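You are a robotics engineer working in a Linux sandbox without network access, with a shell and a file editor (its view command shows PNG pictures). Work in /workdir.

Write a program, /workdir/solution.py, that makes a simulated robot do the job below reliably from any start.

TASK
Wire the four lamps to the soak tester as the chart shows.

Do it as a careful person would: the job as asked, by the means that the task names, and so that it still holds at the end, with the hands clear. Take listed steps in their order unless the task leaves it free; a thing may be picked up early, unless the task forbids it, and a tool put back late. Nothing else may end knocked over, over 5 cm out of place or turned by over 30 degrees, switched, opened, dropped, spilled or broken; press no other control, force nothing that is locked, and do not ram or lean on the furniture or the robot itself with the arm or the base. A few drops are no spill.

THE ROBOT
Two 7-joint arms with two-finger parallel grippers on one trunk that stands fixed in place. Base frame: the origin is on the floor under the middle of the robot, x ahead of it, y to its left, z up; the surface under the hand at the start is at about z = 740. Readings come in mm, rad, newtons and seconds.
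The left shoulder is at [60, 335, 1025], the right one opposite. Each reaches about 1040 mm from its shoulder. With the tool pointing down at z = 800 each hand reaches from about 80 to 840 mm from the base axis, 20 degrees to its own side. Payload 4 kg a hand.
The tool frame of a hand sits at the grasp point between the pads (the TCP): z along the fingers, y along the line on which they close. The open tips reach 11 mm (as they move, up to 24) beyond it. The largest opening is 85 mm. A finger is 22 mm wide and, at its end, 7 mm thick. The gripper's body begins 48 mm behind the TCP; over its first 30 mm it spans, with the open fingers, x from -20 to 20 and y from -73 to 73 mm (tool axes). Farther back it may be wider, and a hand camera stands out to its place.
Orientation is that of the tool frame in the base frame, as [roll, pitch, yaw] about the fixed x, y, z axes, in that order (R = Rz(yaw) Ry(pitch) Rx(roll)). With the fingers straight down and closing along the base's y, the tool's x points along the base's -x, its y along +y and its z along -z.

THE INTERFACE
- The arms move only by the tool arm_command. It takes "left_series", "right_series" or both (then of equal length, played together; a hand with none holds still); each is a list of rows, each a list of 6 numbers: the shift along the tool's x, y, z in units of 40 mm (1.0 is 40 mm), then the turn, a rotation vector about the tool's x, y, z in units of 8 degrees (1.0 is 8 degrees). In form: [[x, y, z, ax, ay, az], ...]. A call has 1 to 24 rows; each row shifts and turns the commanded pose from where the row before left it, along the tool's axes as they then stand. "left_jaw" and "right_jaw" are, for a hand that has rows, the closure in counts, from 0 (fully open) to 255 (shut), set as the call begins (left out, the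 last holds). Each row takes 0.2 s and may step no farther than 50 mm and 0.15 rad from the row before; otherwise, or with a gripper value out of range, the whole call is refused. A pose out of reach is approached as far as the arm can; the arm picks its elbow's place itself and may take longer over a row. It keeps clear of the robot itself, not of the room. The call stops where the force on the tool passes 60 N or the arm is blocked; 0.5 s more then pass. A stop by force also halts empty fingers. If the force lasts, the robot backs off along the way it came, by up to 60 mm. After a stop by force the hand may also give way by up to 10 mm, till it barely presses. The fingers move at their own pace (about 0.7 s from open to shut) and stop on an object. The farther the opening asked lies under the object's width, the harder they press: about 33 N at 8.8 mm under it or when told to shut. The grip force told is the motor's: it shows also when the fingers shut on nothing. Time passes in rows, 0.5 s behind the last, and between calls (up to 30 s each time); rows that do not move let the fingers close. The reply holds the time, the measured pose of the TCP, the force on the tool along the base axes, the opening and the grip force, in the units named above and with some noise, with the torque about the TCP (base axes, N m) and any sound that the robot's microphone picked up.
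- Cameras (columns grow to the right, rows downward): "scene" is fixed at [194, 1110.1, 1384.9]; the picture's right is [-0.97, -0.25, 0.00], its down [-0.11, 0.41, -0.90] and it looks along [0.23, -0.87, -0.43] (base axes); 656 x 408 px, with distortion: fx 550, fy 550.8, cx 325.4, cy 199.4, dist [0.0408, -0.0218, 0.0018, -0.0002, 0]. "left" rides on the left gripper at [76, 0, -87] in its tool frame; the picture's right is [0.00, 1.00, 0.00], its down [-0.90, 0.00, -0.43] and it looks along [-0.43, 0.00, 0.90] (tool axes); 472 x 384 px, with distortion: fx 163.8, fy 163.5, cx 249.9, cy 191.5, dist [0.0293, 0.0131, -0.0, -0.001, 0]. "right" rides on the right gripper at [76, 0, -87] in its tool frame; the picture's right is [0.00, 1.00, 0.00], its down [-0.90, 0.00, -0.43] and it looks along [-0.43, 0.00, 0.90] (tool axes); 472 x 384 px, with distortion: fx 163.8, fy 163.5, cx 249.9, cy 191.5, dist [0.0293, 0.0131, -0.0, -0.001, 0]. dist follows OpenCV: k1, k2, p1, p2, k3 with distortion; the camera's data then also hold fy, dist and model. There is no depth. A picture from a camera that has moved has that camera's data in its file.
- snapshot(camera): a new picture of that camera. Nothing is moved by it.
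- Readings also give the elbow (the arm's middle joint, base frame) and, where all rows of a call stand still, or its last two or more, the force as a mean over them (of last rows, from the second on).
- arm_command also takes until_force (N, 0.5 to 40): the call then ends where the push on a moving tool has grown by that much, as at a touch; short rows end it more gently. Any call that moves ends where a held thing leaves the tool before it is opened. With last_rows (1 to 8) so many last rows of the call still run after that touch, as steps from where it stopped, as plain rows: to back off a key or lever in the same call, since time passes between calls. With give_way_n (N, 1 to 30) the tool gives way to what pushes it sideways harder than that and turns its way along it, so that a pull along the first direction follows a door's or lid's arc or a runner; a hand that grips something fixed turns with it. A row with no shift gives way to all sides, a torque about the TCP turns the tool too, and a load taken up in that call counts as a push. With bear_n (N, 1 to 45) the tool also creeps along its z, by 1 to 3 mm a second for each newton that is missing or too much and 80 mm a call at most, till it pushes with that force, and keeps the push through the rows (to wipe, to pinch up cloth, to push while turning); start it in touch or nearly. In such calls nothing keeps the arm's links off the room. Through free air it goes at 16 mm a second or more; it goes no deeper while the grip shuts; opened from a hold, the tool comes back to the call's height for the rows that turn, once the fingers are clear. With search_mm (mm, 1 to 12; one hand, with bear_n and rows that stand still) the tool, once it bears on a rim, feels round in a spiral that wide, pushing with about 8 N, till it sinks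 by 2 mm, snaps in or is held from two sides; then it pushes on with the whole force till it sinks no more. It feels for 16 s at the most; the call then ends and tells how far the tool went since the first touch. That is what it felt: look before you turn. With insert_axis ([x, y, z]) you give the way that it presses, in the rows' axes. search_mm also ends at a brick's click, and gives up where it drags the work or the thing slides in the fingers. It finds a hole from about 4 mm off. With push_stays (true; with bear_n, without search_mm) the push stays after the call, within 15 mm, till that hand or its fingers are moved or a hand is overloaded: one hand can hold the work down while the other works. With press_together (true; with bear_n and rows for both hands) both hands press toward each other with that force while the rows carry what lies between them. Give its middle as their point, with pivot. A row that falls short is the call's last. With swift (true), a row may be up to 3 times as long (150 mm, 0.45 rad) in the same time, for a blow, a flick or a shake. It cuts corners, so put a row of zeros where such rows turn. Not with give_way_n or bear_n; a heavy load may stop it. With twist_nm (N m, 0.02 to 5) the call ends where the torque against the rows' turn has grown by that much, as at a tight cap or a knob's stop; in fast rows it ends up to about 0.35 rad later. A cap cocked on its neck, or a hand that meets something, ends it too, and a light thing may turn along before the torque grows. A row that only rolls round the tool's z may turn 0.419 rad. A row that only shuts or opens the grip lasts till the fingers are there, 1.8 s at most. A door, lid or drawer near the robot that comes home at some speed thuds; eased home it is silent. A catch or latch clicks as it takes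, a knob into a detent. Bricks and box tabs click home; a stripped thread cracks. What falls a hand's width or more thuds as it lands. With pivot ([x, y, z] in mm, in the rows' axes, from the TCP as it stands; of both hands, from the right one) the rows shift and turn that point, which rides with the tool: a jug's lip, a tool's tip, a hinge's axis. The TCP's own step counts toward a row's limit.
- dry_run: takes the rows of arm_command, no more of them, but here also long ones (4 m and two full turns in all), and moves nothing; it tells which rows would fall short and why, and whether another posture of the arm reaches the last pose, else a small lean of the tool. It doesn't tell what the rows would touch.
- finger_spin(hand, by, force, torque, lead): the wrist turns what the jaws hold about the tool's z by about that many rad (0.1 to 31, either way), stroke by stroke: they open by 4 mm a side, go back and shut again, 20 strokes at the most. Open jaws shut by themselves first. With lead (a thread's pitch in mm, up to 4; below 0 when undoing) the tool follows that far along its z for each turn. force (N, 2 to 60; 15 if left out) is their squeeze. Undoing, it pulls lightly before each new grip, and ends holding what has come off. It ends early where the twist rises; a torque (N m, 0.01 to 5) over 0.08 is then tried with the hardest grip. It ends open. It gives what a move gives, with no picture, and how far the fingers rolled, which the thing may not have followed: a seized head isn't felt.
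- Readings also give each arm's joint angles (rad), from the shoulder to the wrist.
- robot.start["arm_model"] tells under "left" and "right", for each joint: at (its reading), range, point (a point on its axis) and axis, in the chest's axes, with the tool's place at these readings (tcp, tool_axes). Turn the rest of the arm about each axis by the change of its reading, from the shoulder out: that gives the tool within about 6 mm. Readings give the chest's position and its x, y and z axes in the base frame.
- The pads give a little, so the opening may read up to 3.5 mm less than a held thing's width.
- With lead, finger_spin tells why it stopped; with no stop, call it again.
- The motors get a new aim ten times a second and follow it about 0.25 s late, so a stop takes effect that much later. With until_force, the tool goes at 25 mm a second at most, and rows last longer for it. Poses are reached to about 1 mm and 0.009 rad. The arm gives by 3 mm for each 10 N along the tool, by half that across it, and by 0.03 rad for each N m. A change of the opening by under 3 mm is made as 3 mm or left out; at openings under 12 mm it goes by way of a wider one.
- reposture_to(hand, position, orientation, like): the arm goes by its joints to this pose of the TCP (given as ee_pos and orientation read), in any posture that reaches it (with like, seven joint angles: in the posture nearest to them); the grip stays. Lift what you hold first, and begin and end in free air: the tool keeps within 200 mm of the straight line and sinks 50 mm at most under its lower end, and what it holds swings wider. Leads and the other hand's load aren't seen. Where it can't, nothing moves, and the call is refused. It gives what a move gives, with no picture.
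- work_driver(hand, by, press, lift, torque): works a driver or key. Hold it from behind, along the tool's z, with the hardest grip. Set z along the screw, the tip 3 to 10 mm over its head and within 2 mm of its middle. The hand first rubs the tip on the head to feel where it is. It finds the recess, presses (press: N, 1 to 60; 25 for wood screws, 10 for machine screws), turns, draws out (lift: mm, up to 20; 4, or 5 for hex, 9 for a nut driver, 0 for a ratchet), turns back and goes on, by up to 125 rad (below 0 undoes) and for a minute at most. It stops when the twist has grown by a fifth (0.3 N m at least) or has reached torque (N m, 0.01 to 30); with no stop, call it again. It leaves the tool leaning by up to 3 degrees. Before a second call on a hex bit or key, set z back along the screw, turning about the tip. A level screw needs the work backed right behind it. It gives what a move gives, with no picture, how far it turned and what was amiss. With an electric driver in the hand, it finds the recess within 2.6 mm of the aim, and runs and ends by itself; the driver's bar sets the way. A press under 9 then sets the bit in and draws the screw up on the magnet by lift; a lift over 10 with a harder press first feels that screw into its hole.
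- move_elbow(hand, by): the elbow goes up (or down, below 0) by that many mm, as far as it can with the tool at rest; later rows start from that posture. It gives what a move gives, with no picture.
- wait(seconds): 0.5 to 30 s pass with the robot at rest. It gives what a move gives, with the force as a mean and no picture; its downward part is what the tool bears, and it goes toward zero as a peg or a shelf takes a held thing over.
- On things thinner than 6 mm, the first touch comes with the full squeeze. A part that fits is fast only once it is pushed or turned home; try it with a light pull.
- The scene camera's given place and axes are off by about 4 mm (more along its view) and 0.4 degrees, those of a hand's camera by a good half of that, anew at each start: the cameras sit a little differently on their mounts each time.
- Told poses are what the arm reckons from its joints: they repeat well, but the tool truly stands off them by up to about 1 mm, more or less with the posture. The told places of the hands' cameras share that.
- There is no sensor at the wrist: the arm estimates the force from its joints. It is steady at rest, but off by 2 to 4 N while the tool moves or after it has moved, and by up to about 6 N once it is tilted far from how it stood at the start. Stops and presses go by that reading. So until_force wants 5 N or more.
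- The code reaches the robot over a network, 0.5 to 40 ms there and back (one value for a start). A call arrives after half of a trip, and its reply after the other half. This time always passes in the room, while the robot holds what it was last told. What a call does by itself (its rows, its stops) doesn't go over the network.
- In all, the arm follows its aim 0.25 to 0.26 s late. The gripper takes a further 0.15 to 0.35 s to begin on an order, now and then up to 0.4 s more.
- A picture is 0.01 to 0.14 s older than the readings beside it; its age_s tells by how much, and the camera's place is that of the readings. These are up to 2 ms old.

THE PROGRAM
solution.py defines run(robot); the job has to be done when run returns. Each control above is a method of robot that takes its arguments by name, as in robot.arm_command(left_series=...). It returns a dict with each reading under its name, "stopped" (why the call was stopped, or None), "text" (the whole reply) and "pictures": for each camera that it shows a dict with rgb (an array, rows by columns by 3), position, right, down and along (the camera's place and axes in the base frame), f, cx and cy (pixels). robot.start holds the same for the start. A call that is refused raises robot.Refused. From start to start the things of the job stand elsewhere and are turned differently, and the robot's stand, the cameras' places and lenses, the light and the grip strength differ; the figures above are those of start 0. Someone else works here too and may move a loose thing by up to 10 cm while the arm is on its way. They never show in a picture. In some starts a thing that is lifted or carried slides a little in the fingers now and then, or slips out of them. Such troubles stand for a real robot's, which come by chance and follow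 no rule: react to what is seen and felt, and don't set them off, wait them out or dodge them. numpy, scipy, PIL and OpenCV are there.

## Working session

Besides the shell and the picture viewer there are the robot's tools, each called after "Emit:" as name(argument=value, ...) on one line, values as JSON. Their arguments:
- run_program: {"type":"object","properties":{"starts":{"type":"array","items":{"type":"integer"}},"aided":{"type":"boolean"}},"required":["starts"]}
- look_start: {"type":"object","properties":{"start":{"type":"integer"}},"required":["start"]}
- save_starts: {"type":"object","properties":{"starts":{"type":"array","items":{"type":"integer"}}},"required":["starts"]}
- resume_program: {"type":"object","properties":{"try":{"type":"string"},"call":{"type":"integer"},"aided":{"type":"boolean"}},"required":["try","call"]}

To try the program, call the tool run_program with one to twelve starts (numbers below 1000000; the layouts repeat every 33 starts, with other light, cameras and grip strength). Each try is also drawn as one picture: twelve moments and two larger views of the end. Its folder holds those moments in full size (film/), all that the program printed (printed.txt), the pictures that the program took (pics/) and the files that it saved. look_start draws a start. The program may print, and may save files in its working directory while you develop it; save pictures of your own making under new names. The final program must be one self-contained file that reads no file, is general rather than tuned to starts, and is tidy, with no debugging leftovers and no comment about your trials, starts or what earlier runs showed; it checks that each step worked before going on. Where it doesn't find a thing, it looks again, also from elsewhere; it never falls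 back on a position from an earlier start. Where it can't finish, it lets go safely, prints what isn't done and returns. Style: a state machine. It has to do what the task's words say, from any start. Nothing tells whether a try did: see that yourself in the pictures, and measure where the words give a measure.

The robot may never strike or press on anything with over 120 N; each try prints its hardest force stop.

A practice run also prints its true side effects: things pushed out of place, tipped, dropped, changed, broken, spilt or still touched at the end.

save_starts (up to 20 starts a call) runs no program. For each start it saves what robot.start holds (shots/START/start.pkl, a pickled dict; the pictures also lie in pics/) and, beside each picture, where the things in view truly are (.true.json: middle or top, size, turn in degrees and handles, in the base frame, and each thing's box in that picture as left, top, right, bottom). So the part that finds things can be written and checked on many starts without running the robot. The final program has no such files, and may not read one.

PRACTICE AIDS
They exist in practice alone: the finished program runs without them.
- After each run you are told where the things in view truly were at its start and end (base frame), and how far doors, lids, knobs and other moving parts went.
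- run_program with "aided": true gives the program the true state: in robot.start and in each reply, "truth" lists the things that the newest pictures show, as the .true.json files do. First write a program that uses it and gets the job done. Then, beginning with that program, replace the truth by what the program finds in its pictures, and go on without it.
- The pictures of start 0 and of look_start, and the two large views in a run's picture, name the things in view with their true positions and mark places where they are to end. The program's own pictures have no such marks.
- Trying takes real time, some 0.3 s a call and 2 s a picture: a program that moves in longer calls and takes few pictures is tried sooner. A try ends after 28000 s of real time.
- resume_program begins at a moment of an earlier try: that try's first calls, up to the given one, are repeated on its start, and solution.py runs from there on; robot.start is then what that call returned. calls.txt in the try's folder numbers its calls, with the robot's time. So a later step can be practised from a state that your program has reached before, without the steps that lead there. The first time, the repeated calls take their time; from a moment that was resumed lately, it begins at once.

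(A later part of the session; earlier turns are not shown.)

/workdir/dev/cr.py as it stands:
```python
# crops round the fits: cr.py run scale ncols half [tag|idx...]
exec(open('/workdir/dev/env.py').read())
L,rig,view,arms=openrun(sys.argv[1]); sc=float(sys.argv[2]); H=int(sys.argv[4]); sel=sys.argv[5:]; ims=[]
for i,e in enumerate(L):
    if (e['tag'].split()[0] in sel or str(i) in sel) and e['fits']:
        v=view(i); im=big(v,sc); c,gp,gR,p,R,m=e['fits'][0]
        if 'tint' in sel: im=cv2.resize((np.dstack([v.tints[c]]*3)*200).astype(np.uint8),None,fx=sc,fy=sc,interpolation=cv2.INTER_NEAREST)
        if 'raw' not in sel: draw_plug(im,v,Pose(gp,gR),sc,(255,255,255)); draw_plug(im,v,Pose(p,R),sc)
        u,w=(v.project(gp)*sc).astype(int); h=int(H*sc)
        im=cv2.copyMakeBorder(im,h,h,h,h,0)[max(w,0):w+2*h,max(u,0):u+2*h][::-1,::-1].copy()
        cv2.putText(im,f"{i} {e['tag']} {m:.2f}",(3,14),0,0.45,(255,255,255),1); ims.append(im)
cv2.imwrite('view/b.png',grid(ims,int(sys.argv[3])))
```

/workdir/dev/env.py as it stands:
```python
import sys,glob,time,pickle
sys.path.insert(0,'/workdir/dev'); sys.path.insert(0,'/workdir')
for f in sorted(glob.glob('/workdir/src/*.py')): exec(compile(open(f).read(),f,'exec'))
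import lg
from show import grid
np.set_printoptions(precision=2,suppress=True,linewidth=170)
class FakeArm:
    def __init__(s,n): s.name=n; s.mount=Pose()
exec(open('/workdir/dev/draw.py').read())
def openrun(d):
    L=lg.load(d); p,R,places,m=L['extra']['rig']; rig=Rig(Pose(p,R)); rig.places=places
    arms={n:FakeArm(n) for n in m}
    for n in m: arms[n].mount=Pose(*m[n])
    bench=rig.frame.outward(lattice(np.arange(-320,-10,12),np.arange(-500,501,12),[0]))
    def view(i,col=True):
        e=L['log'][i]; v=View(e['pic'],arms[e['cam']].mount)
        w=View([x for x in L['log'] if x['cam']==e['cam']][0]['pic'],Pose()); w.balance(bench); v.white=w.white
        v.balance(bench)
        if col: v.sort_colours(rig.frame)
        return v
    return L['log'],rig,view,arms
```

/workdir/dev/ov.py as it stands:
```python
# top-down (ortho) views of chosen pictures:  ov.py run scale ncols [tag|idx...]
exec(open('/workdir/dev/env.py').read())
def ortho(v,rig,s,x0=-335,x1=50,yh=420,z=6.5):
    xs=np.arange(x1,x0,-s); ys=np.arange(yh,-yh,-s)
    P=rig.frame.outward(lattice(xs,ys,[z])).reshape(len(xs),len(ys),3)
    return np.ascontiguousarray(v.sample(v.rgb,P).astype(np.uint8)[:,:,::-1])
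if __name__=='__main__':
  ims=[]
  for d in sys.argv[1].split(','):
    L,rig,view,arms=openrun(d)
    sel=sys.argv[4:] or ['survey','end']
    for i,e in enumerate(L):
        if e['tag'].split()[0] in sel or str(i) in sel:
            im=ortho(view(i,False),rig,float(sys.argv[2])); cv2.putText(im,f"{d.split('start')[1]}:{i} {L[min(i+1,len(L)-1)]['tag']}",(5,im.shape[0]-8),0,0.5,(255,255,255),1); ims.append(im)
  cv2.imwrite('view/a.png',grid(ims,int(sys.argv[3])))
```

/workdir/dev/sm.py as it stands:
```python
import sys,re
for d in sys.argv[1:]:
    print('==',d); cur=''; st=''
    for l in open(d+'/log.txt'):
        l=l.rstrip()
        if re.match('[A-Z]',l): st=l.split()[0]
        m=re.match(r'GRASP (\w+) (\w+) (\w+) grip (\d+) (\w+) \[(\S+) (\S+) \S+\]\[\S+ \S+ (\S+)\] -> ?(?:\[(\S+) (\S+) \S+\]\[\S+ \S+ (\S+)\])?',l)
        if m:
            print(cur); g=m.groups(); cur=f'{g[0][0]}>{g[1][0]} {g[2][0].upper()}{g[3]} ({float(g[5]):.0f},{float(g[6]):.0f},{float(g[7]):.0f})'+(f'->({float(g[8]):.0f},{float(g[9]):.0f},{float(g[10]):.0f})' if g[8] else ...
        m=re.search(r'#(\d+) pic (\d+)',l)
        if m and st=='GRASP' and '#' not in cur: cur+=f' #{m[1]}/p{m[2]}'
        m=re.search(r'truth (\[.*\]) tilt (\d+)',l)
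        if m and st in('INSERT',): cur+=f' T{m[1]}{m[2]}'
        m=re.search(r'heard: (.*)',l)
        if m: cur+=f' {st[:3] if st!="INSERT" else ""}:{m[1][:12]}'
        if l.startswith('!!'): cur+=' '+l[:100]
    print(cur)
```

Emit:
run_program(starts=[2,4,10,21,23,26], aided=true)

```text
start 2: the program ran to its end; ended at 384 s after 250 calls; force stops 0; side effects: none; picture: runs/013_start2/film.png
truly, at the start (base frame, mm): red lead middle [332.0, 169.0, 742.0]; red plug middle [320.0, 11.0, 746.0], turned -110.0 degrees; red plug middle [370.0, 15.0, 746.0], turned -162.0 degrees; blue lead middle [494.0, -220.0, 744.0]; blue plug middle [532.0, -67.0, 746.0], turned 104.0 degrees; blue plug middle [578.0, -85.0, 746.0], turned 146.0 degrees; yellow lead middle [461.0, 164.0, 742.0]; yellow plug middle [461.0, 6.0, 746.0], turned -145.0 degrees; yellow plug middle [510.0, 14.0, 746.0], turned -11.0 degrees; green lead middle [431.0, -287.0, 742.0]; green plug middle [433.0, -127.0, 746.0], turned 70.0 degrees; green plug middle [470.0, -137.0, 746.0], turned -62.0 degrees
truly, at the end (base frame, mm): red lead middle [497.0, -82.0, 761.0]; red plug middle [612.0, -275.0, 782.0], turned 70.0 degrees; red plug middle [612.0, 5.0, 782.0], turned 93.0 degrees; blue lead middle [513.0, 95.0, 761.0]; blue plug middle [612.0, -45.0, 782.0], turned -8.0 degrees; blue plug middle [612.0, 260.0, 781.0], turned 15.0 degrees; yellow lead middle [477.0, -244.0, 756.0]; yellow plug middle [612.0, -400.0, 782.0], turned 79.0 degrees; yellow plug middle [611.0, -96.0, 781.0], turned -175.0 degrees; green lead middle [492.0, -6.0, 758.0]; green plug middle [612.0, -145.0, 782.0], turned 31.0 degrees; green plug middle [611.0, 135.0, 781.0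], turned 14.0 degrees
wired 8 rounds 10 t 384.2

start 4: the program ran to its end; ended at 1866 s after 1173 calls; force stops 0; side effects: none; picture: runs/013_start4/film.png
truly, at the start (base frame, mm): red lead middle [487.0, 114.0, 742.0]; red plug middle [481.0, -45.0, 746.0], turned -108.0 degrees; red plug middle [530.0, -39.0, 746.0], turned -160.0 degrees; blue lead middle [665.0, -376.0, 742.0]; blue plug middle [612.0, -227.0, 746.0], turned -96.0 degrees; blue plug middle [661.0, -217.0, 746.0], turned -131.0 degrees; yellow lead middle [585.0, 139.0, 742.0]; yellow plug middle [618.0, -16.0, 746.0], turned -133.0 degrees; yellow plug middle [665.0, 2.0, 746.0], turned 1.0 degrees; green lead middle [539.0, -320.0, 742.0]; green plug middle [488.0, -170.0, 746.0], turned -29.0 degrees; green plug middle [538.0, -161.0, 746.0], turned -5.0 degrees
truly, at the end (base frame, mm): red lead middle [619.0, -186.0, 758.0]; red plug middle [712.0, -275.0, 782.0], turned 90.0 degrees; red plug middle [711.0, 4.0, 781.0], turned 158.0 degrees; blue lead middle [585.0, 85.0, 763.0]; blue plug middle [712.0, -45.0, 781.0], turned -5.0 degrees; blue plug middle [711.0, 259.0, 781.0], turned 0.0 degrees; yellow lead middle [577.0, -250.0, 757.0]; yellow plug middle [712.0, -400.0, 782.0], turned -179.0 degrees; yellow plug middle [712.0, -95.0, 782.0], turned 146.0 degrees; green lead middle [581.0, 13.0, 758.0]; green plug middle [712.0, 135.0, 782.0], turned 15.0 degrees; green plug middle [712.0, -145.0, 782.0], turned 39.0 degrees
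INSERT: the red plug has slid in the fingers
INSERT: the red plug did not go into lamp 3
INSERT: the red plug did not go into lamp 3
INSERT: the red plug did not go into lamp 3
INSERT: the red plug did not go into lamp 3
INSERT: the red plug did not go into lamp 3
INSERT: the red plug did not go into lamp 3
INSERT: the red plug has slid in the fingers
INSERT: the red plug did not go into lamp 3
INSERT: the red plug did not go into lamp 3
INSERT: the red plug did not go into lamp 3
INSERT: the red plug did not go into lamp 3
INSERT: the red plug has slid in the fingers
INSERT: the red plug has slid in the fingers
INSERT: the red plug did not go into lamp 3
INSERT: the red plug did not go into lamp 3
INSERT: the red plug has slid in the fingers
INSERT: the red plug did not go into lamp 3
INSERT: the red plug did not go into lamp 3
INSERT: the red plug did not go into lamp 3
INSERT: the red plug has slid in the fingers
INSERT: the red plug has slid in the fingers
INSERT: the red plug did not go into lamp 3
INSERT: the red plug did not go into lamp 3
INSERT: the red plug did not go into lamp 3
INSERT: the red plug has slid in the fingers
INSERT: the red plug did not go into lamp 3
INSERT: the red plug has slid in the fingers
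INSERT: the red plug did not go into lamp 3
INSERT: the red plug did not go into lamp 3
INSERT: the red plug has slid in the fingers
INSERT: the red plug has slid in the fingers
INSERT: the red plug did not go into lamp 3
INSPECT: the red plug is not where it was seen
wired 8 rounds 50 t 1865.9

start 10: the program ran to its end; ended at 365 s after 232 calls; force stops 0; side effects: none; picture: runs/013_start10/film.png
truly, at the start (base frame, mm): red lead middle [444.0, 231.0, 742.0]; red plug middle [463.0, 99.0, 746.0], turned 23.0 degrees; red plug middle [512.0, 88.0, 746.0], turned 153.0 degrees; blue lead middle [556.0, -232.0, 743.0]; blue plug middle [600.0, -77.0, 746.0], turned -20.0 degrees; blue plug middle [644.0, -104.0, 746.0], turned -33.0 degrees; yellow lead middle [496.0, 328.0, 742.0]; yellow plug middle [481.0, 170.0, 746.0], turned 70.0 degrees; yellow plug middle [531.0, 173.0, 746.0], turned 1.0 degrees; green lead middle [498.0, -294.0, 743.0]; green plug middle [437.0, -151.0, 746.0], turned 24.0 degrees; green plug middle [479.0, -135.0, 746.0], turned -85.0 degrees
truly, at the end (base frame, mm): red lead middle [533.0, 18.0, 760.0]; red plug middle [662.0, -125.0, 782.0], turned -117.0 degrees; red plug middle [662.0, 155.0, 782.0], turned -128.0 degrees; blue lead middle [575.0, 205.0, 766.0]; blue plug middle [662.0, 105.0, 782.0], turned 4.0 degrees; blue plug middle [662.0, 409.0, 782.0], turned 84.0 degrees; yellow lead middle [543.0, -58.0, 760.0]; yellow plug middle [662.0, -250.0, 782.0], turned -110.0 degrees; yellow plug middle [662.0, 55.0, 782.0], turned -110.0 degrees; green lead middle [537.0, 102.0, 758.0]; green plug middle [662.0, 285.0, 782.0], turned 2.0 degrees; green plug middle [662.0, 5.0, 782.0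], turned 105.0 degrees
wired 8 rounds 9 t 365.1

start 21: the program ran to its end; ended at 439 s after 257 calls; force stops 0; side effects: none; picture: runs/013_start21/film.png
truly, at the start (base frame, mm): red lead middle [486.0, 100.0, 742.0]; red plug middle [483.0, -59.0, 746.0], turned -106.0 degrees; red plug middle [532.0, -52.0, 746.0], turned -159.0 degrees; blue lead middle [666.0, -328.0, 742.0]; blue plug middle [655.0, -185.0, 746.0], turned 145.0 degrees; blue plug middle [703.0, -170.0, 746.0], turned 84.0 degrees; yellow lead middle [588.0, 181.0, 742.0]; yellow plug middle [616.0, 25.0, 746.0], turned -135.0 degrees; yellow plug middle [663.0, 42.0, 746.0], turned -1.0 degrees; green lead middle [385.0, -339.0, 730.0]; green plug middle [457.0, -200.0, 746.0], turned -73.0 degrees; green plug middle [497.0, -230.0, 746.0], turned -50.0 degrees
truly, at the end (base frame, mm): red lead middle [595.0, -93.0, 764.0]; red plug middle [712.0, -275.0, 782.0], turned -82.0 degrees; red plug middle [712.0, 5.0, 782.0], turned 111.0 degrees; blue lead middle [616.0, 45.0, 767.0]; blue plug middle [712.0, 260.0, 782.0], turned 81.0 degrees; blue plug middle [712.0, -45.0, 782.0], turned 59.0 degrees; yellow lead middle [581.0, -235.0, 758.0]; yellow plug middle [712.0, -400.0, 782.0], turned 105.0 degrees; yellow plug middle [711.0, -95.0, 781.0], turned -173.0 degrees; green lead middle [573.0, -7.0, 755.0]; green plug middle [712.0, 135.0, 782.0], turned -165.0 degrees; green plug middle [712.0, -145.0, 782.0], turned 1.0 degrees
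CARRY: the right arm did not arrive: stopped in row 4 (right hand): the held thing left the tool; the commanded pose is now the measured one
wired 8 rounds 12 t 438.9

start 23: the program ran to its end; ended at 595 s after 369 calls; force stops 0; side effects: none; picture: runs/013_start23/film.png
truly, at the start (base frame, mm): red lead middle [379.0, 126.0, 742.0]; red plug middle [387.0, -33.0, 746.0], turned -102.0 degrees; red plug middle [436.0, -23.0, 746.0], turned -155.0 degrees; blue lead middle [518.0, -292.0, 742.0]; blue plug middle [489.0, -147.0, 746.0], turned 139.0 degrees; blue plug middle [536.0, -131.0, 746.0], turned 107.0 degrees; yellow lead middle [516.0, 251.0, 742.0]; yellow plug middle [461.0, 115.0, 746.0], turned 30.0 degrees; yellow plug middle [504.0, 89.0, 746.0], turned 60.0 degrees; green lead middle [312.0, -191.0, 742.0]; green plug middle [272.0, -37.0, 746.0], turned -33.0 degrees; green plug middle [322.0, -32.0, 746.0], turned -9.0 degrees
truly, at the end (base frame, mm): red lead middle [423.0, -73.0, 757.0]; red plug middle [562.0, -225.0, 782.0], turned 172.0 degrees; red plug middle [562.0, 55.0, 782.0], turned -172.0 degrees; blue lead middle [471.0, 121.0, 756.0]; blue plug middle [562.0, 5.0, 782.0], turned 77.0 degrees; blue plug middle [562.0, 310.0, 781.0], turned 9.0 degrees; yellow lead middle [349.0, 54.0, 742.0]; yellow plug middle [562.0, -45.0, 782.0], turned 157.0 degrees; yellow plug middle [214.0, 79.0, 600.0], turned 47.0 degrees; green lead middle [423.0, 43.0, 756.0]; green plug middle [562.0, 185.0, 781.0], turned 3.0 degrees; green plug middle [562.0, -95.0, 782.0], turned 44.0 degrees
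INSPECT: the yellow plug is not where it was seen
INSPECT: the yellow plug is not where it was seen
INSPECT: the yellow plug is not where it was seen
INSPECT: the yellow plug is not where it was seen
INSPECT: the yellow plug is not where it was seen
INSPECT: the yellow plug is not where it was seen
INSPECT: the yellow plug is not where it was seen
Not done: the yellow lead is not in lamp 4.
wired 7 rounds 24 t 594.7

start 26: the program ran to its end; ended at 443 s after 280 calls; force stops 0; side effects: none; picture: runs/013_start26/film.png
truly, at the start (base frame, mm): red lead middle [542.0, 290.0, 744.0]; red plug middle [448.0, 161.0, 746.0], turned 98.0 degrees; red plug middle [493.0, 139.0, 746.0], turned 47.0 degrees; blue lead middle [687.0, -200.0, 780.0]; blue plug middle [600.0, -87.0, 746.0], turned 19.0 degrees; blue plug middle [643.0, -61.0, 746.0], turned 126.0 degrees; yellow lead middle [490.0, 291.0, 743.0]; yellow plug middle [545.0, 146.0, 747.0], turned -61.0 degrees; yellow plug middle [599.0, 169.0, 746.0], turned 140.0 degrees; green lead middle [563.0, -188.0, 742.0]; green plug middle [499.0, -43.0, 746.0], turned -12.0 degrees; green plug middle [547.0, -30.0, 746.0], turned 4.0 degrees
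truly, at the end (base frame, mm): red lead middle [471.0, 118.0, 703.0]; red plug middle [712.0, 155.0, 782.0], turned 108.0 degrees; blue lead middle [598.0, 214.0, 762.0]; blue plug middle [712.0, 105.0, 782.0], turned -90.0 degrees; blue plug middle [711.0, 410.0, 783.0], turned -6.0 degrees; yellow lead middle [580.0, -72.0, 760.0]; yellow plug middle [708.0, -249.0, 783.0], turned 17.0 degrees; yellow plug middle [711.0, 54.0, 782.0], turned -142.0 degrees; green lead middle [577.0, 154.0, 758.0]; green plug middle [712.0, 285.0, 782.0], turned 111.0 degrees; green plug middle [712.0, 5.0, 782.0], turned -50.0 degrees
Not done: the red lead is not in lamp 3.
wired 7 rounds 12 t 443.4
```

```bash
cd /workdir && python dev/sm.py runs/013_start{23,26} | cut -c1-130;  python dev/sm.py runs/013_start4 | cut -c1-150 | sed -n '3,20p;44,60p'; sed -i "s/sel=sys.argv\[4:\] or \['survey','end'\]/sel=sys.argv[4:] or ['survey','end']; top=int(__import__('os').environ.get('TOP',999))/; s/if e\['tag'\].split()\[0\] in sel or str(i) in sel:/if (e['tag'].split()[0] in sel and i<top) or str(i) in sel:/" dev/ov.py; TOP=64 python dev/ov.py runs/013_start23,runs/013_start26 2.6 5
```

```text
== runs/013_start23

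b>N L8 (-41,-110,109)->(-195,-120,129) #35/p11
y>N L6 (-74,112,-121)->(-285,150,-143) #49/p14
b>1 L3 (-87,-125,108) #64/p17 T[1.0 -0.4 1.7]90 :snap
y>2 R0 (-116,132,-107) #86/p22 T[-0.4 -0.2 2.2]90 :snap
r>0 R3 (-140,-3,-78) #105/p27 T[1.7 0.2 4.4]91 :snap !! INSPECT: the yellow plug is not where it was seen !! INSPECT: the yellow p
g>3 L0 (-254,-11,94) #145/p38 T[0.9 -1.2 2.2]91 :snap
r>6 R0 (-189,-13,-78) #167/p43 T[0.1 0.5 1.5]92 :snap
b>4 R2 (-226,-66,-146) #188/p48 T[-0.9 0.5 2.1]93 :snap
g>5 L0 (-304,-16,95) #213/p53 T[1.6 0.1 1.7]92 :snap !! INSPECT: the yellow plug is not where it was seen !! INSPECT: the yellow p
== runs/013_start26

b>N R0 (-85,-141,121)->(-285,-180,143) #33/p11
y>2 L10 (-126,89,-58) #50/p14 T[-0.1 -0.8 0.5]90 :snap
b>1 R11 (-138,-173,123) #87/p25 T[-0.5 -0.5 0.5]90 :snap
g>3 L0 (-213,-51,122) #111/p30 T[0.5 -0.5 0.6]90 :snap
r>0 L13 (-234,59,-113) #131/p35 T[0.3 -1.1 1.4]90 :snap
y>7 R0 (-190,-76,-120) #168/p46 T[-0.1 -0.2 0.9]90 :snap
g>5 L0 (-207,-144,90) #192/p51 T[0.6 -0.6 1.6]90 :snap
b>4 L0 (-299,-194,154) #213/p56 T[1.3 -0.8 1.2]88 :snap !! Not done: the red lead is not in lamp 3. !! wired 7 rounds 12 t 443.4
y>2 L11 (-61,74,-68) #35/p11 T[0.0 -0.4 1.7]89 :snap | stopp
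b>N R8 (-66,-147,100)->(-285,-30,118) #57/p16
y>N R0 (-114,-36,-44)->(-285,-180,-76) #70/p19
b>1 R10 (-140,-110,65) #83/p22 T[1.5 -0.3 1.4]90 :snap | stopp
g>3 R10 (-189,-91,98) #103/p27 T[1.5 0.0 1.4]90 :snap
r>0 R3 (-196,31,-83) #123/p32 T[-2.0 0.2 2.0]94 :snap
g>5 L3 (-239,-98,95) #145/p37 T[1.2 0.3 0.7]90 :snap
b>N L8 (-236,16,139)->(-285,270,126) #164/p42
b>4 L3 (-263,204,103) #178/p45 T[1.1 0.5 1.0]92 :snap
r>6 R3 (-200,36,-36) #201/p50 T[-2.1 -0.1 2.5]100 T[-6.6 0.4 2.0]116 T[-7.4 0.3 2.1]123 !! INSERT: the red plug has slid in the fingers
r>6 R0 (-112,-214,-41) #227/p56 T[-0.0 -0.2 2.6]100 T[-1.6 0.6 3.6]104 T[-6.1 -0.1 3.0]123 !! INSERT: the red plug did not go into lamp 3
r>6 R1 (-111,-217,-41) #256/p62 T[-0.1 0.2 0.6]106 T[-3.6 0.1 2.2]124 T[-4.8 0.4 3.2]132 !! INSERT: the red plug did not go into lamp 3
y>7 R0 (-147,-140,-38) #285/p68 T[-0.1 0.2 0.9]90 :snap
r>6 R2 (-115,-223,-48) #305/p73 T[-0.1 0.5 -0.2]107 T[-1.4 0.5 2.0]115 T[-3.5 0.3 2.6]130 !! INSERT: the red plug did not go into lamp 3
r>6 R3 (-105,-219,-32) #335/p79 T[0.3 0.5 4.5]107 T[-3.4 0.6 5.3]121 T[-6.1 -0.1 5.5]138 !! INSERT: the red plug did not go into lamp 3
r>6 R0 (-94,-217,-33) #364/p85 T[0.4 0.7 1.3]108 T[-2.5 0.2 2.4]118 T[-4.8 0.4 2.9]135 !! INSERT: the red plug did not go into lamp 3
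r>6 R4 (-110,-214,-26) #393/p91 T[-0.2 0.4 1.3]110 T[-3.5 0.2 3.9]132 T[-5.6 0.4 5.1]142 !! INSERT: the red plug did not go into lamp 3
r>6 R10 (-106,-216,-26) #423/p97 T[0.3 0.0 0.2]107 T[-2.0 -0.1 1.0]121 T[-4.6 0.5 1.8]134 !! INSERT: the red plug has slid in the fingers
r>6 R12 (-97,-207,7) #998/p221 T[0.4 0.3 8.1]59 T[-1.2 0.5 8.7]52 T[-2.0 0.1 8.7]52 !! INSERT: the red plug did not go into lamp 3
r>6 R13 (-92,-203,3) #1028/p227 T[0.6 -0.1 6.9]63 T[-0.0 -0.3 7.9]62 T[0.3 0.4 7.5]62 !! INSERT: the red plug did not go into lamp 3
r>6 R4 (-97,-205,8) #1058/p233 T[-0.2 0.4 3.7]60 !! INSERT: the red plug has slid in the fingers
r>N R7 (-99,-206,14)->(-135,-150,29) #1073/p237
r>6 R1 (-127,-148,32) #1086/p240 T[0.2 0.7 7.6]60 !! INSERT: the red plug has slid in the fingers
r>6 R14 (-93,-204,8) #1101/p244 T[0.8 0.2 9.3]59 T[1.0 -0.1 8.8]58 T[1.2 0.2 9.2]58 !! INSERT: the red plug did not go into lamp 3 SUR:thud !! INSPECT
r>6 R10 (-139,122,50) #1139/p253 T[1.3 -0.6 1.5]87 :snap !! wired 8 rounds 50 t 1865.9
```

View /workdir/view/a.png

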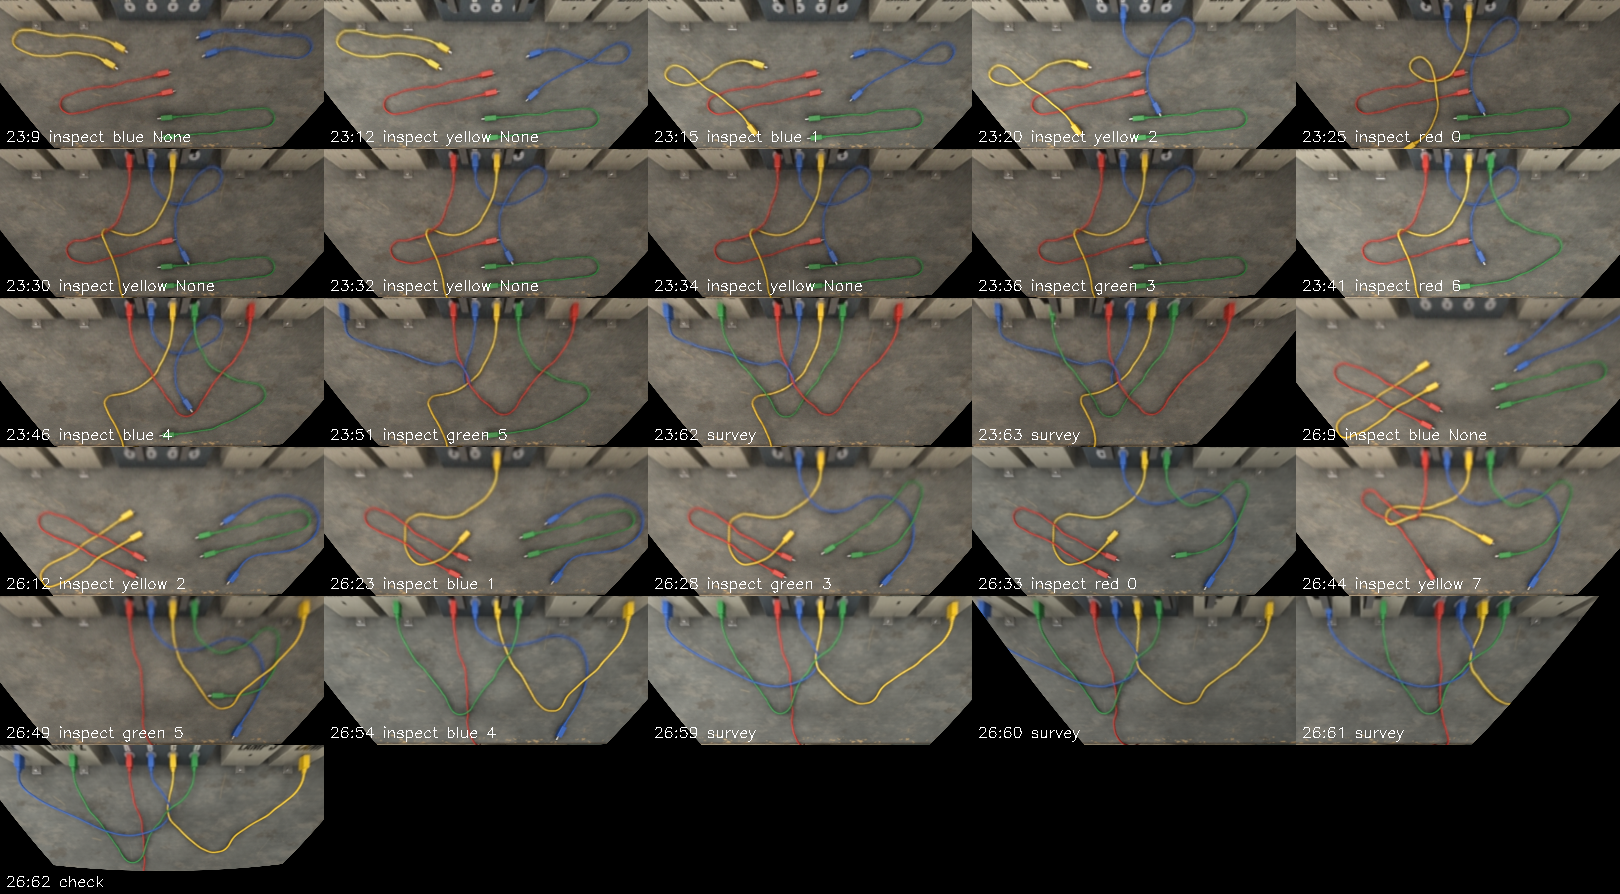

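```bash
cd /workdir && sed -n '/^CHECK/,/^SURVEY/p' runs/013_start26/log.txt | grep "fit\|CHECK" | grep -v " inf " | cut -c1-100; grep -A5 "^LET_GO" runs/013_start26/log.txt | grep fit | cut -c1-100; python dev/sm.py runs/013_start21 | grep -A1 "held th" | cut -c1-120; python dev/cr.py runs/013_start4 2.5 6 50 49 50 51 55 56 57 220 221 222 239 240 241 raw
```

```text
CHECK
   fit yellow 0.021 d[0.2 0.2 0.0][0.0 0.0 0.0] truth [1.6 -1.7 0.7] tilt 90
CHECK
   fit red 0.031 d[0.3 0.9 0.0][0.0 0.0 0.0] truth [1.7 -1.7 0.7] tilt 90
   fit blue 0.036 d[-0.5 0.9 0.0][0.0 0.0 0.0] truth [1.7 -1.7 0.7] tilt 90
   fit yellow 0.019 d[-0.2 0.5 0.0][0.0 0.0 0.0] truth [1.6 -1.7 0.7] tilt 90
   fit green 0.018 d[0.2 0.1 0.0][0.0 0.0 0.0] truth [1.6 -1.7 0.7] tilt 90
CHECK
   fit red 0.028 d[0.6 0.6 0.0][0.0 0.0 0.0] truth [1.7 -1.7 0.7] tilt 90
   fit blue 0.053 d[-0.7 0.1 0.0][0.0 0.0 0.0] truth [1.7 -1.7 0.7] tilt 90
   fit yellow 0.017 d[0.0 -0.6 0.0][0.0 0.0 0.0] truth [0.6 -2.7 0.7] tilt 90
   fit green 0.023 d[0.5 0.1 0.0][0.0 0.0 0.0] truth [1.6 -1.7 0.7] tilt 90
   fit yellow 0.028 d[-2.9 1.0 0.0][0.0 0.0 0.0] truth [-2.6 -1.0 1.7] tilt 89
   fit green 0.053 d[0.0 0.8 0.0][0.0 0.0 0.0] truth [2.1 -1.4 0.7] tilt 90
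   fit blue 0.041 d[0.7 1.6 0.0][0.0 0.0 0.0] truth [1.2 -1.2 1.8] tilt 88
   fit yellow 0.139 d[9.7 0.0 0.0][0.0 0.0 0.0] truth [1.6 -1.7 0.7] tilt 90
   fit blue 0.031 d[-1.8 -1.2 0.0][0.0 0.0 0.0] truth [1.7 -1.7 0.7] tilt 90
   fit green 0.039 d[-0.1 0.0 0.0][0.0 0.0 0.0] truth [1.6 -1.7 0.7] tilt 90
   fit red 0.059 d[8.0 0.2 0.0][0.0 0.0 0.0] truth [1.7 -1.7 0.7] tilt 90
   fit yellow 0.034 d[-0.8 0.5 0.0][0.0 0.0 0.0] truth [1.4 -2.0 0.7] tilt 90
   fit green 0.060 d[-0.6 0.5 0.0][0.0 0.0 0.0] truth [2.1 -1.4 0.7] tilt 89
   fit blue 0.062 d[0.1 -0.0 0.0][0.0 0.0 0.0] truth [1.2 -1.2 1.8] tilt 88
b>N R7 (-120,65,106)->(-195,90,116) #111/p29 !! CARRY: the right arm did not arrive: stopped in row 4 (right hand): the 
g>3 R10 (-229,-158,53) #124/p32 T[-0.8 -1.3 -0.2]90 :snap
```

View /workdir/view/b.png

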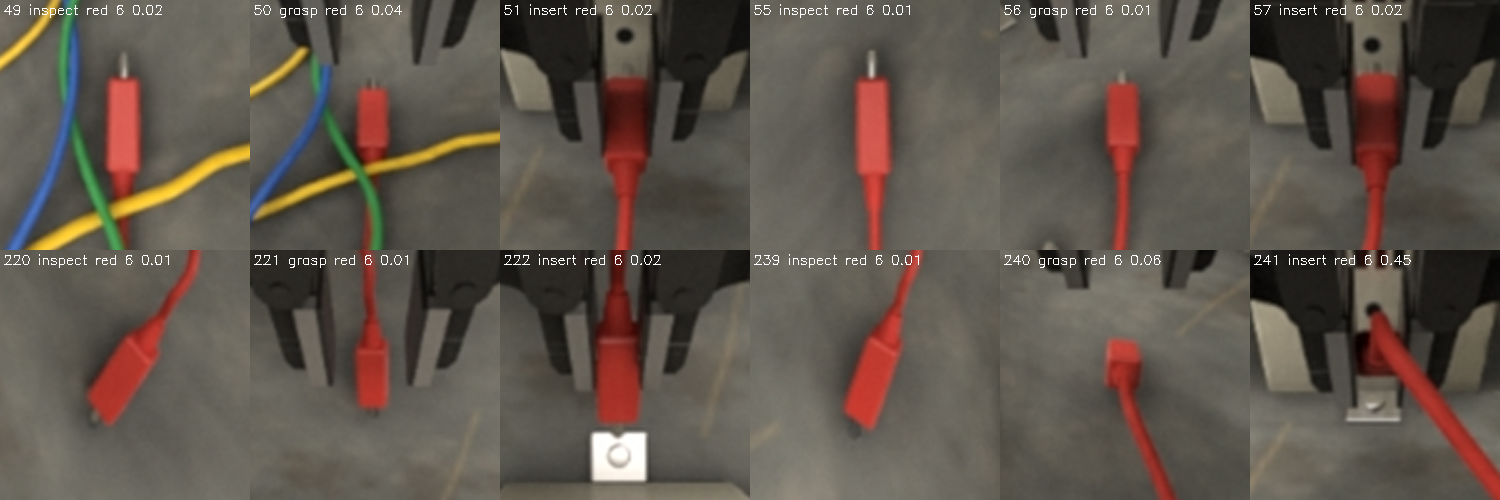

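```bash
cd /workdir && ls && cat build.sh && wc -l src/*.py dev/*.py
```

```text
build.sh
dev
mont.py
pics
runs
shots
solution.py
src
start0
view
#!/bin/sh
cd /workdir; if [ "$1" = final ]; then cat src/*.py > solution.py; else cat src/*.py dev/hook.py > solution.py; fi; python -m pyflakes solution.py 2>/dev/null; python -c "import solution"
  121 src/a_base.py
  155 src/b_motion.py
  272 src/c_vision.py
  123 src/d_plugs.py
  201 src/e_plan.py
  310 src/f_main.py
   53 dev/base.py
   12 dev/cr.py
    9 dev/draw.py
   22 dev/e1.py
   21 dev/env.py
   25 dev/geo.py
   74 dev/hook.py
   33 dev/kin.py
   16 dev/lg.py
   19 dev/o1.py
   15 dev/o2.py
   21 dev/o3.py
   22 dev/o4.py
   17 dev/o5.py
   15 dev/ov.py
   14 dev/show.py
   17 dev/sm.py
   15 dev/t1.py
   28 dev/t2.py
   17 dev/t3.py
   47 dev/t4.py
   13 dev/t5.py
   11 dev/t6.py
 1718 total
```

```bash
cd /workdir && cat src/a_base.py src/b_motion.py
```

```text
"""Wire the four lamps to the soak tester as the chart shows.

The program finds the tester and the lamps, measures their sockets, reads the
chart, and then takes one plug after the other from the bench and pushes it
home.  A plug that cannot be taken where it lies is first laid somewhere better.

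Lengths are in mm, angles in rad, forces in N.  The "rig" frame lies on the
bench under the middle of the tester's front: x into the boxes, y to the left.
A plug's frame lies in the middle of its body, with x along the pin.
"""
import itertools
from dataclasses import dataclass, replace
from enum import Enum, auto
from functools import cached_property

import cv2
import numpy as np
from scipy.optimize import least_squares, linear_sum_assignment
from scipy.spatial.transform import Rotation

DEG = np.pi / 180
UP = np.array([0.0, 0.0, 1.0])

# The equipment, in the rig frame.
BENCH_HEIGHT = 740.0
BENCH_FRONT, BENCH_HALF_WIDTH = -335.0, 620.0
PORT_Y = (75.0, 25.0, -25.0, -75.0)
LAMP_Y = (330.0, 205.0, -205.0, -330.0)
SOCKET_Z = 42.0
TESTER_HALF_WIDTH, TESTER_HEIGHT = 113.0, 107.0
LAMP_HALF_WIDTH, LAMP_HEIGHT = 50.0, 92.0

# The leads.
HUES = {"red": 1.0, "yellow": 54.0, "green": 136.0, "blue": 222.0}
BODY_HALF_LENGTH, BODY_HALF_WIDTH = 15.0, 6.5
PIN_LENGTH = 10.0
LEAD_SPAN = 420.0

# The hand.
TIP_REACH = 23.6
FINGER_HALF_WIDTH = 11.0
FULL_OPENING = 85.0
CAMERA_PLACE = np.array([76.0, 0.0, -87.0])
CLEAR_ROWS = 208
SAFE_HEIGHT = 150.0


# ---------------------------------------------------------------- geometry

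def turn(vector):
    """The rotation matrix of a rotation vector."""
    return Rotation.from_rotvec(vector).as_matrix()


def turn_between(first, second):
    """The rotation vector from one set of axes to another, in the first one's axes."""
    return Rotation.from_matrix(first.T @ second).as_rotvec()


def wrap(angle):
    return (angle + np.pi) % (2 * np.pi) - np.pi


def lattice(*axes):
    """All combinations of the given coordinates, one to a row."""
    return np.stack(np.meshgrid(*axes, indexing="ij"), -1).reshape(-1, len(axes)).astype(float)


def ramp(value, low, high):
    return np.clip((value - low) / (high - low), 0.0, 1.0)


class Pose:
    """A place p with axes R."""

    def __init__(self, p=(0.0, 0.0, 0.0), R=None):
        self.p = np.array(p, float)
        self.R = np.eye(3) if R is None else R

    def __matmul__(self, other):
        return Pose(self.p + self.R @ other.p, self.R @ other.R)

    def inverse(self):
        return Pose(-self.R.T @ self.p, self.R.T)

    def outward(self, points):
        return np.asarray(points, float) @ self.R.T + self.p

    def inward(self, points):
        return (np.asarray(points, float) - self.p) @ self.R

    def shifted(self, by):
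        return Pose(self.p + by, self.R)

    def at_height(self, z):
        return Pose((self.p[0], self.p[1], z), self.R)

    @property
    def heading(self):
        return np.arctan2(self.R[1, 0], self.R[0, 0])

    @property
    def pitch(self):
        return -np.arcsin(self.R[2, 0])


def clearance(points, boxes):
    """The least distance of the points from the boxes, each given as a pose and half its size."""
    return min((np.linalg.norm(np.maximum(np.abs(pose.inward(points)) - half, 0), axis=1).min()
                for pose, half in boxes), default=np.inf)


def level_pose(p, heading, pitch=0.0):
    return Pose(p, turn(UP * heading) @ turn((0.0, pitch, 0.0)))


def tool_pose(p, heading, lean):
    """Fingers down, camera looking toward `heading`, finger tips ahead of the wrist by `lean`."""
    return Pose(p, turn(UP * heading) @ turn((0.0, np.pi - lean, 0.0)))


# ---------------------------------------------------------------- motion

class Hindered(Exception):
    """A step did not go as planned."""


class Kinematics:
    """Foresees the postures that an arm goes through along a path of the tool."""

    def __init__(self, model, chest):
        self.at = np.array(model["at"])
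        self.low, self.high = np.array(model["range"]).T
        self.points = chest.outward(model["point"])
        self.axes = np.array(model["axis"]) @ chest.R.T
        self.tool = chest @ Pose(model["tcp"], np.array(model["tool_axes"]).T)

    def forward(self, joints):
        """The tool's pose, and a point and the axis of each joint."""
        R, shift, points, axes = np.eye(3), np.zeros(3), [], []
        for point, axis, own in zip(self.points, self.axes,
                                    turn(self.axes * (joints - self.at)[:, None])):
            points.append(R @ point + shift)
            axes.append(R @ axis)
            R = R @ own
            shift = points[-1] - R @ point
        return Pose(shift, R) @ self.tool, np.array(points), np.array(axes)

    def solve(self, joints, goal):
        """The nearest posture that reaches the goal and its joints' places, or None."""
        for _ in range(12):
            tool, points, axes = self.forward(joints)
            error = np.r_[(goal.p - tool.p) / 300, tool.R @ turn_between(tool.R, goal.R)]
            if np.abs(error).max() < 3e-3:
                return joints, points
            jacobian = np.vstack([np.cross(axes, tool.p - points).T / 300, axes.T])
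            for _ in range(2):
                change = jacobian.T @ np.linalg.solve(jacobian @ jacobian.T + 1e-4 * np.eye(6), error)
                jacobian[:, np.where(change > 0, joints >= self.high, joints <= self.low)] = 0
            joints = np.clip(joints + np.clip(change, -0.3, 0.3), self.low, self.high)
        return None


class Arm:
    """One arm with its gripper and camera, moved by poses in the base frame."""

    STILL = [0.0] * 6

    def __init__(self, robot, name):
        self.robot, self.name = robot, name
        self.side = 1 if name == "left" else -1
        self.reply = robot.start
        chest = Pose(robot.start["chest position"], np.array(robot.start["chest axes"]).T)
        self.kinematics = Kinematics(robot.start["arm_model"][name], chest)
        self.aim = self.pose
        self.mount = Pose()
        self.white = None
        self.sounds = ""

    def reading(self, key):
        return np.array(self.reply[f"{self.name}_{key}"], float)

    @property
    def pose(self):
        return Pose(self.reading("ee_pos"),
                    Rotation.from_euler("xyz", self.reading("orientation")).as_matrix())

    @property
    def joints(self):
        return self.reading("joint angles")

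    @property
    def gap(self):
        return float(self.reading("finger_gap"))

    def winding(self, pose):
        """How far the hand is turned from facing ahead, counted the one way that its wrist can go."""
        heading = np.arctan2(-pose.R[0, 1], pose.R[1, 1])
        return (self.side * heading + 35 * DEG) % (2 * np.pi) - 35 * DEG

    def trace(self, start, path, step):
        """The poses from the start through the path, a row apart."""
        poses = [start]
        for goal in path:
            here = poses[-1]
            wind = self.side * (self.winding(goal) - self.winding(here))
            tilt = turn_between(here.R, turn(-wind * UP) @ goal.R)
            count = int(np.ceil(max(1, np.linalg.norm(goal.p - here.p) / step,
                                    (abs(wind) + np.linalg.norm(tilt)) / 0.145)))
            poses += [Pose(here.p + part * (goal.p - here.p), turn(part * wind * UP) @ here.R @ turn(part * tilt))
                      for part in np.arange(1, count + 1) / count]
        return poses

    def foresee(self, joints, path):
        """The postures along the path and the places that the arm sweeps, or None if it is out of reach."""
        postures, swept = [joints], []
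        for pose in self.trace(self.kinematics.forward(joints)[0], path, 40.0):
            solved = self.kinematics.solve(postures[-1], pose)
            if solved is None or solved[0][3] < 0.3 or np.abs(solved[0] - postures[-1]).max() > 0.6:
                return None
            postures.append(solved[0])
            chain = np.vstack([solved[1][[1, 3, 5]], pose.p])
            swept.append(np.linspace(chain[:-1], chain[1:], 6).reshape(-1, 3))
        return postures, np.vstack(swept)

    def send(self, rows, opening=None, **options):
        """One call of arm_command; tells whether all of its rows were carried out."""
        options[f"{self.name}_series"] = rows
        if opening is not None:
            options[f"{self.name}_jaw"] = int(round(255 * (1 - opening / FULL_OPENING)))
        self.reply = self.robot.arm_command(**options)
        self.sounds += "".join(line for line in self.reply["text"].splitlines() if line.startswith("heard"))
        return not self.reply["stopped"] and "out of reach" not in self.reply["text"]

    def follow(self, path, step, pause, **options):
        """Runs through the poses of the path; tells whether the end was reached."""
        poses = self.trace(self.aim, path, step)
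        rows = [np.r_[here.inward(there.p) / 40, turn_between(here.R, there.R) / (8 * DEG)].tolist()
                for here, there in zip(poses, poses[1:])] + [self.STILL] * pause
        for first in range(0, len(rows), 24):
            if not self.send(rows[first:first + 24], **options):
                self.aim = self.pose
                return False
        self.aim = poses[-1]
        return True

    def move(self, *path, step=40.0, **options):
        """A move through free air, which has to arrive."""
        if not self.follow(path, step, 1, **options):
            raise Hindered(f"the {self.name} arm did not arrive: {self.reply['stopped'] or 'out of reach'}")
        # The commanded pose is never told: keep the estimate of it near the measured one.
        measured = self.pose
        self.aim = Pose((self.aim.p + measured.p) / 2,
                        self.aim.R @ turn(turn_between(self.aim.R, measured.R) / 2))

    def press(self, goal, force, step=3.0):
        """Moves toward the goal until the push has grown by `force`; tells whether it has."""
        touched = not self.follow([goal], step, 0, until_force=force)
        if touched and np.linalg.norm(turn_between(self.aim.R, goal.R)) < 2 * DEG:
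            self.aim = Pose(self.aim.p, goal.R)
        return touched

    def set_opening(self, opening):
        self.send([self.STILL], opening=opening)

    def reposture(self, joints):
        """Brings back an elbow that has drifted, if the robot finds a way to do so."""
        if np.abs(self.joints - joints).max() < 0.25:
            return
        try:
            self.reply = self.robot.reposture_to(
                hand=self.name, position=self.aim.p.tolist(), like=joints.tolist(),
                orientation=Rotation.from_matrix(self.aim.R).as_euler("xyz").tolist())
        except self.robot.Refused:
            return
        self.aim = self.pose
```

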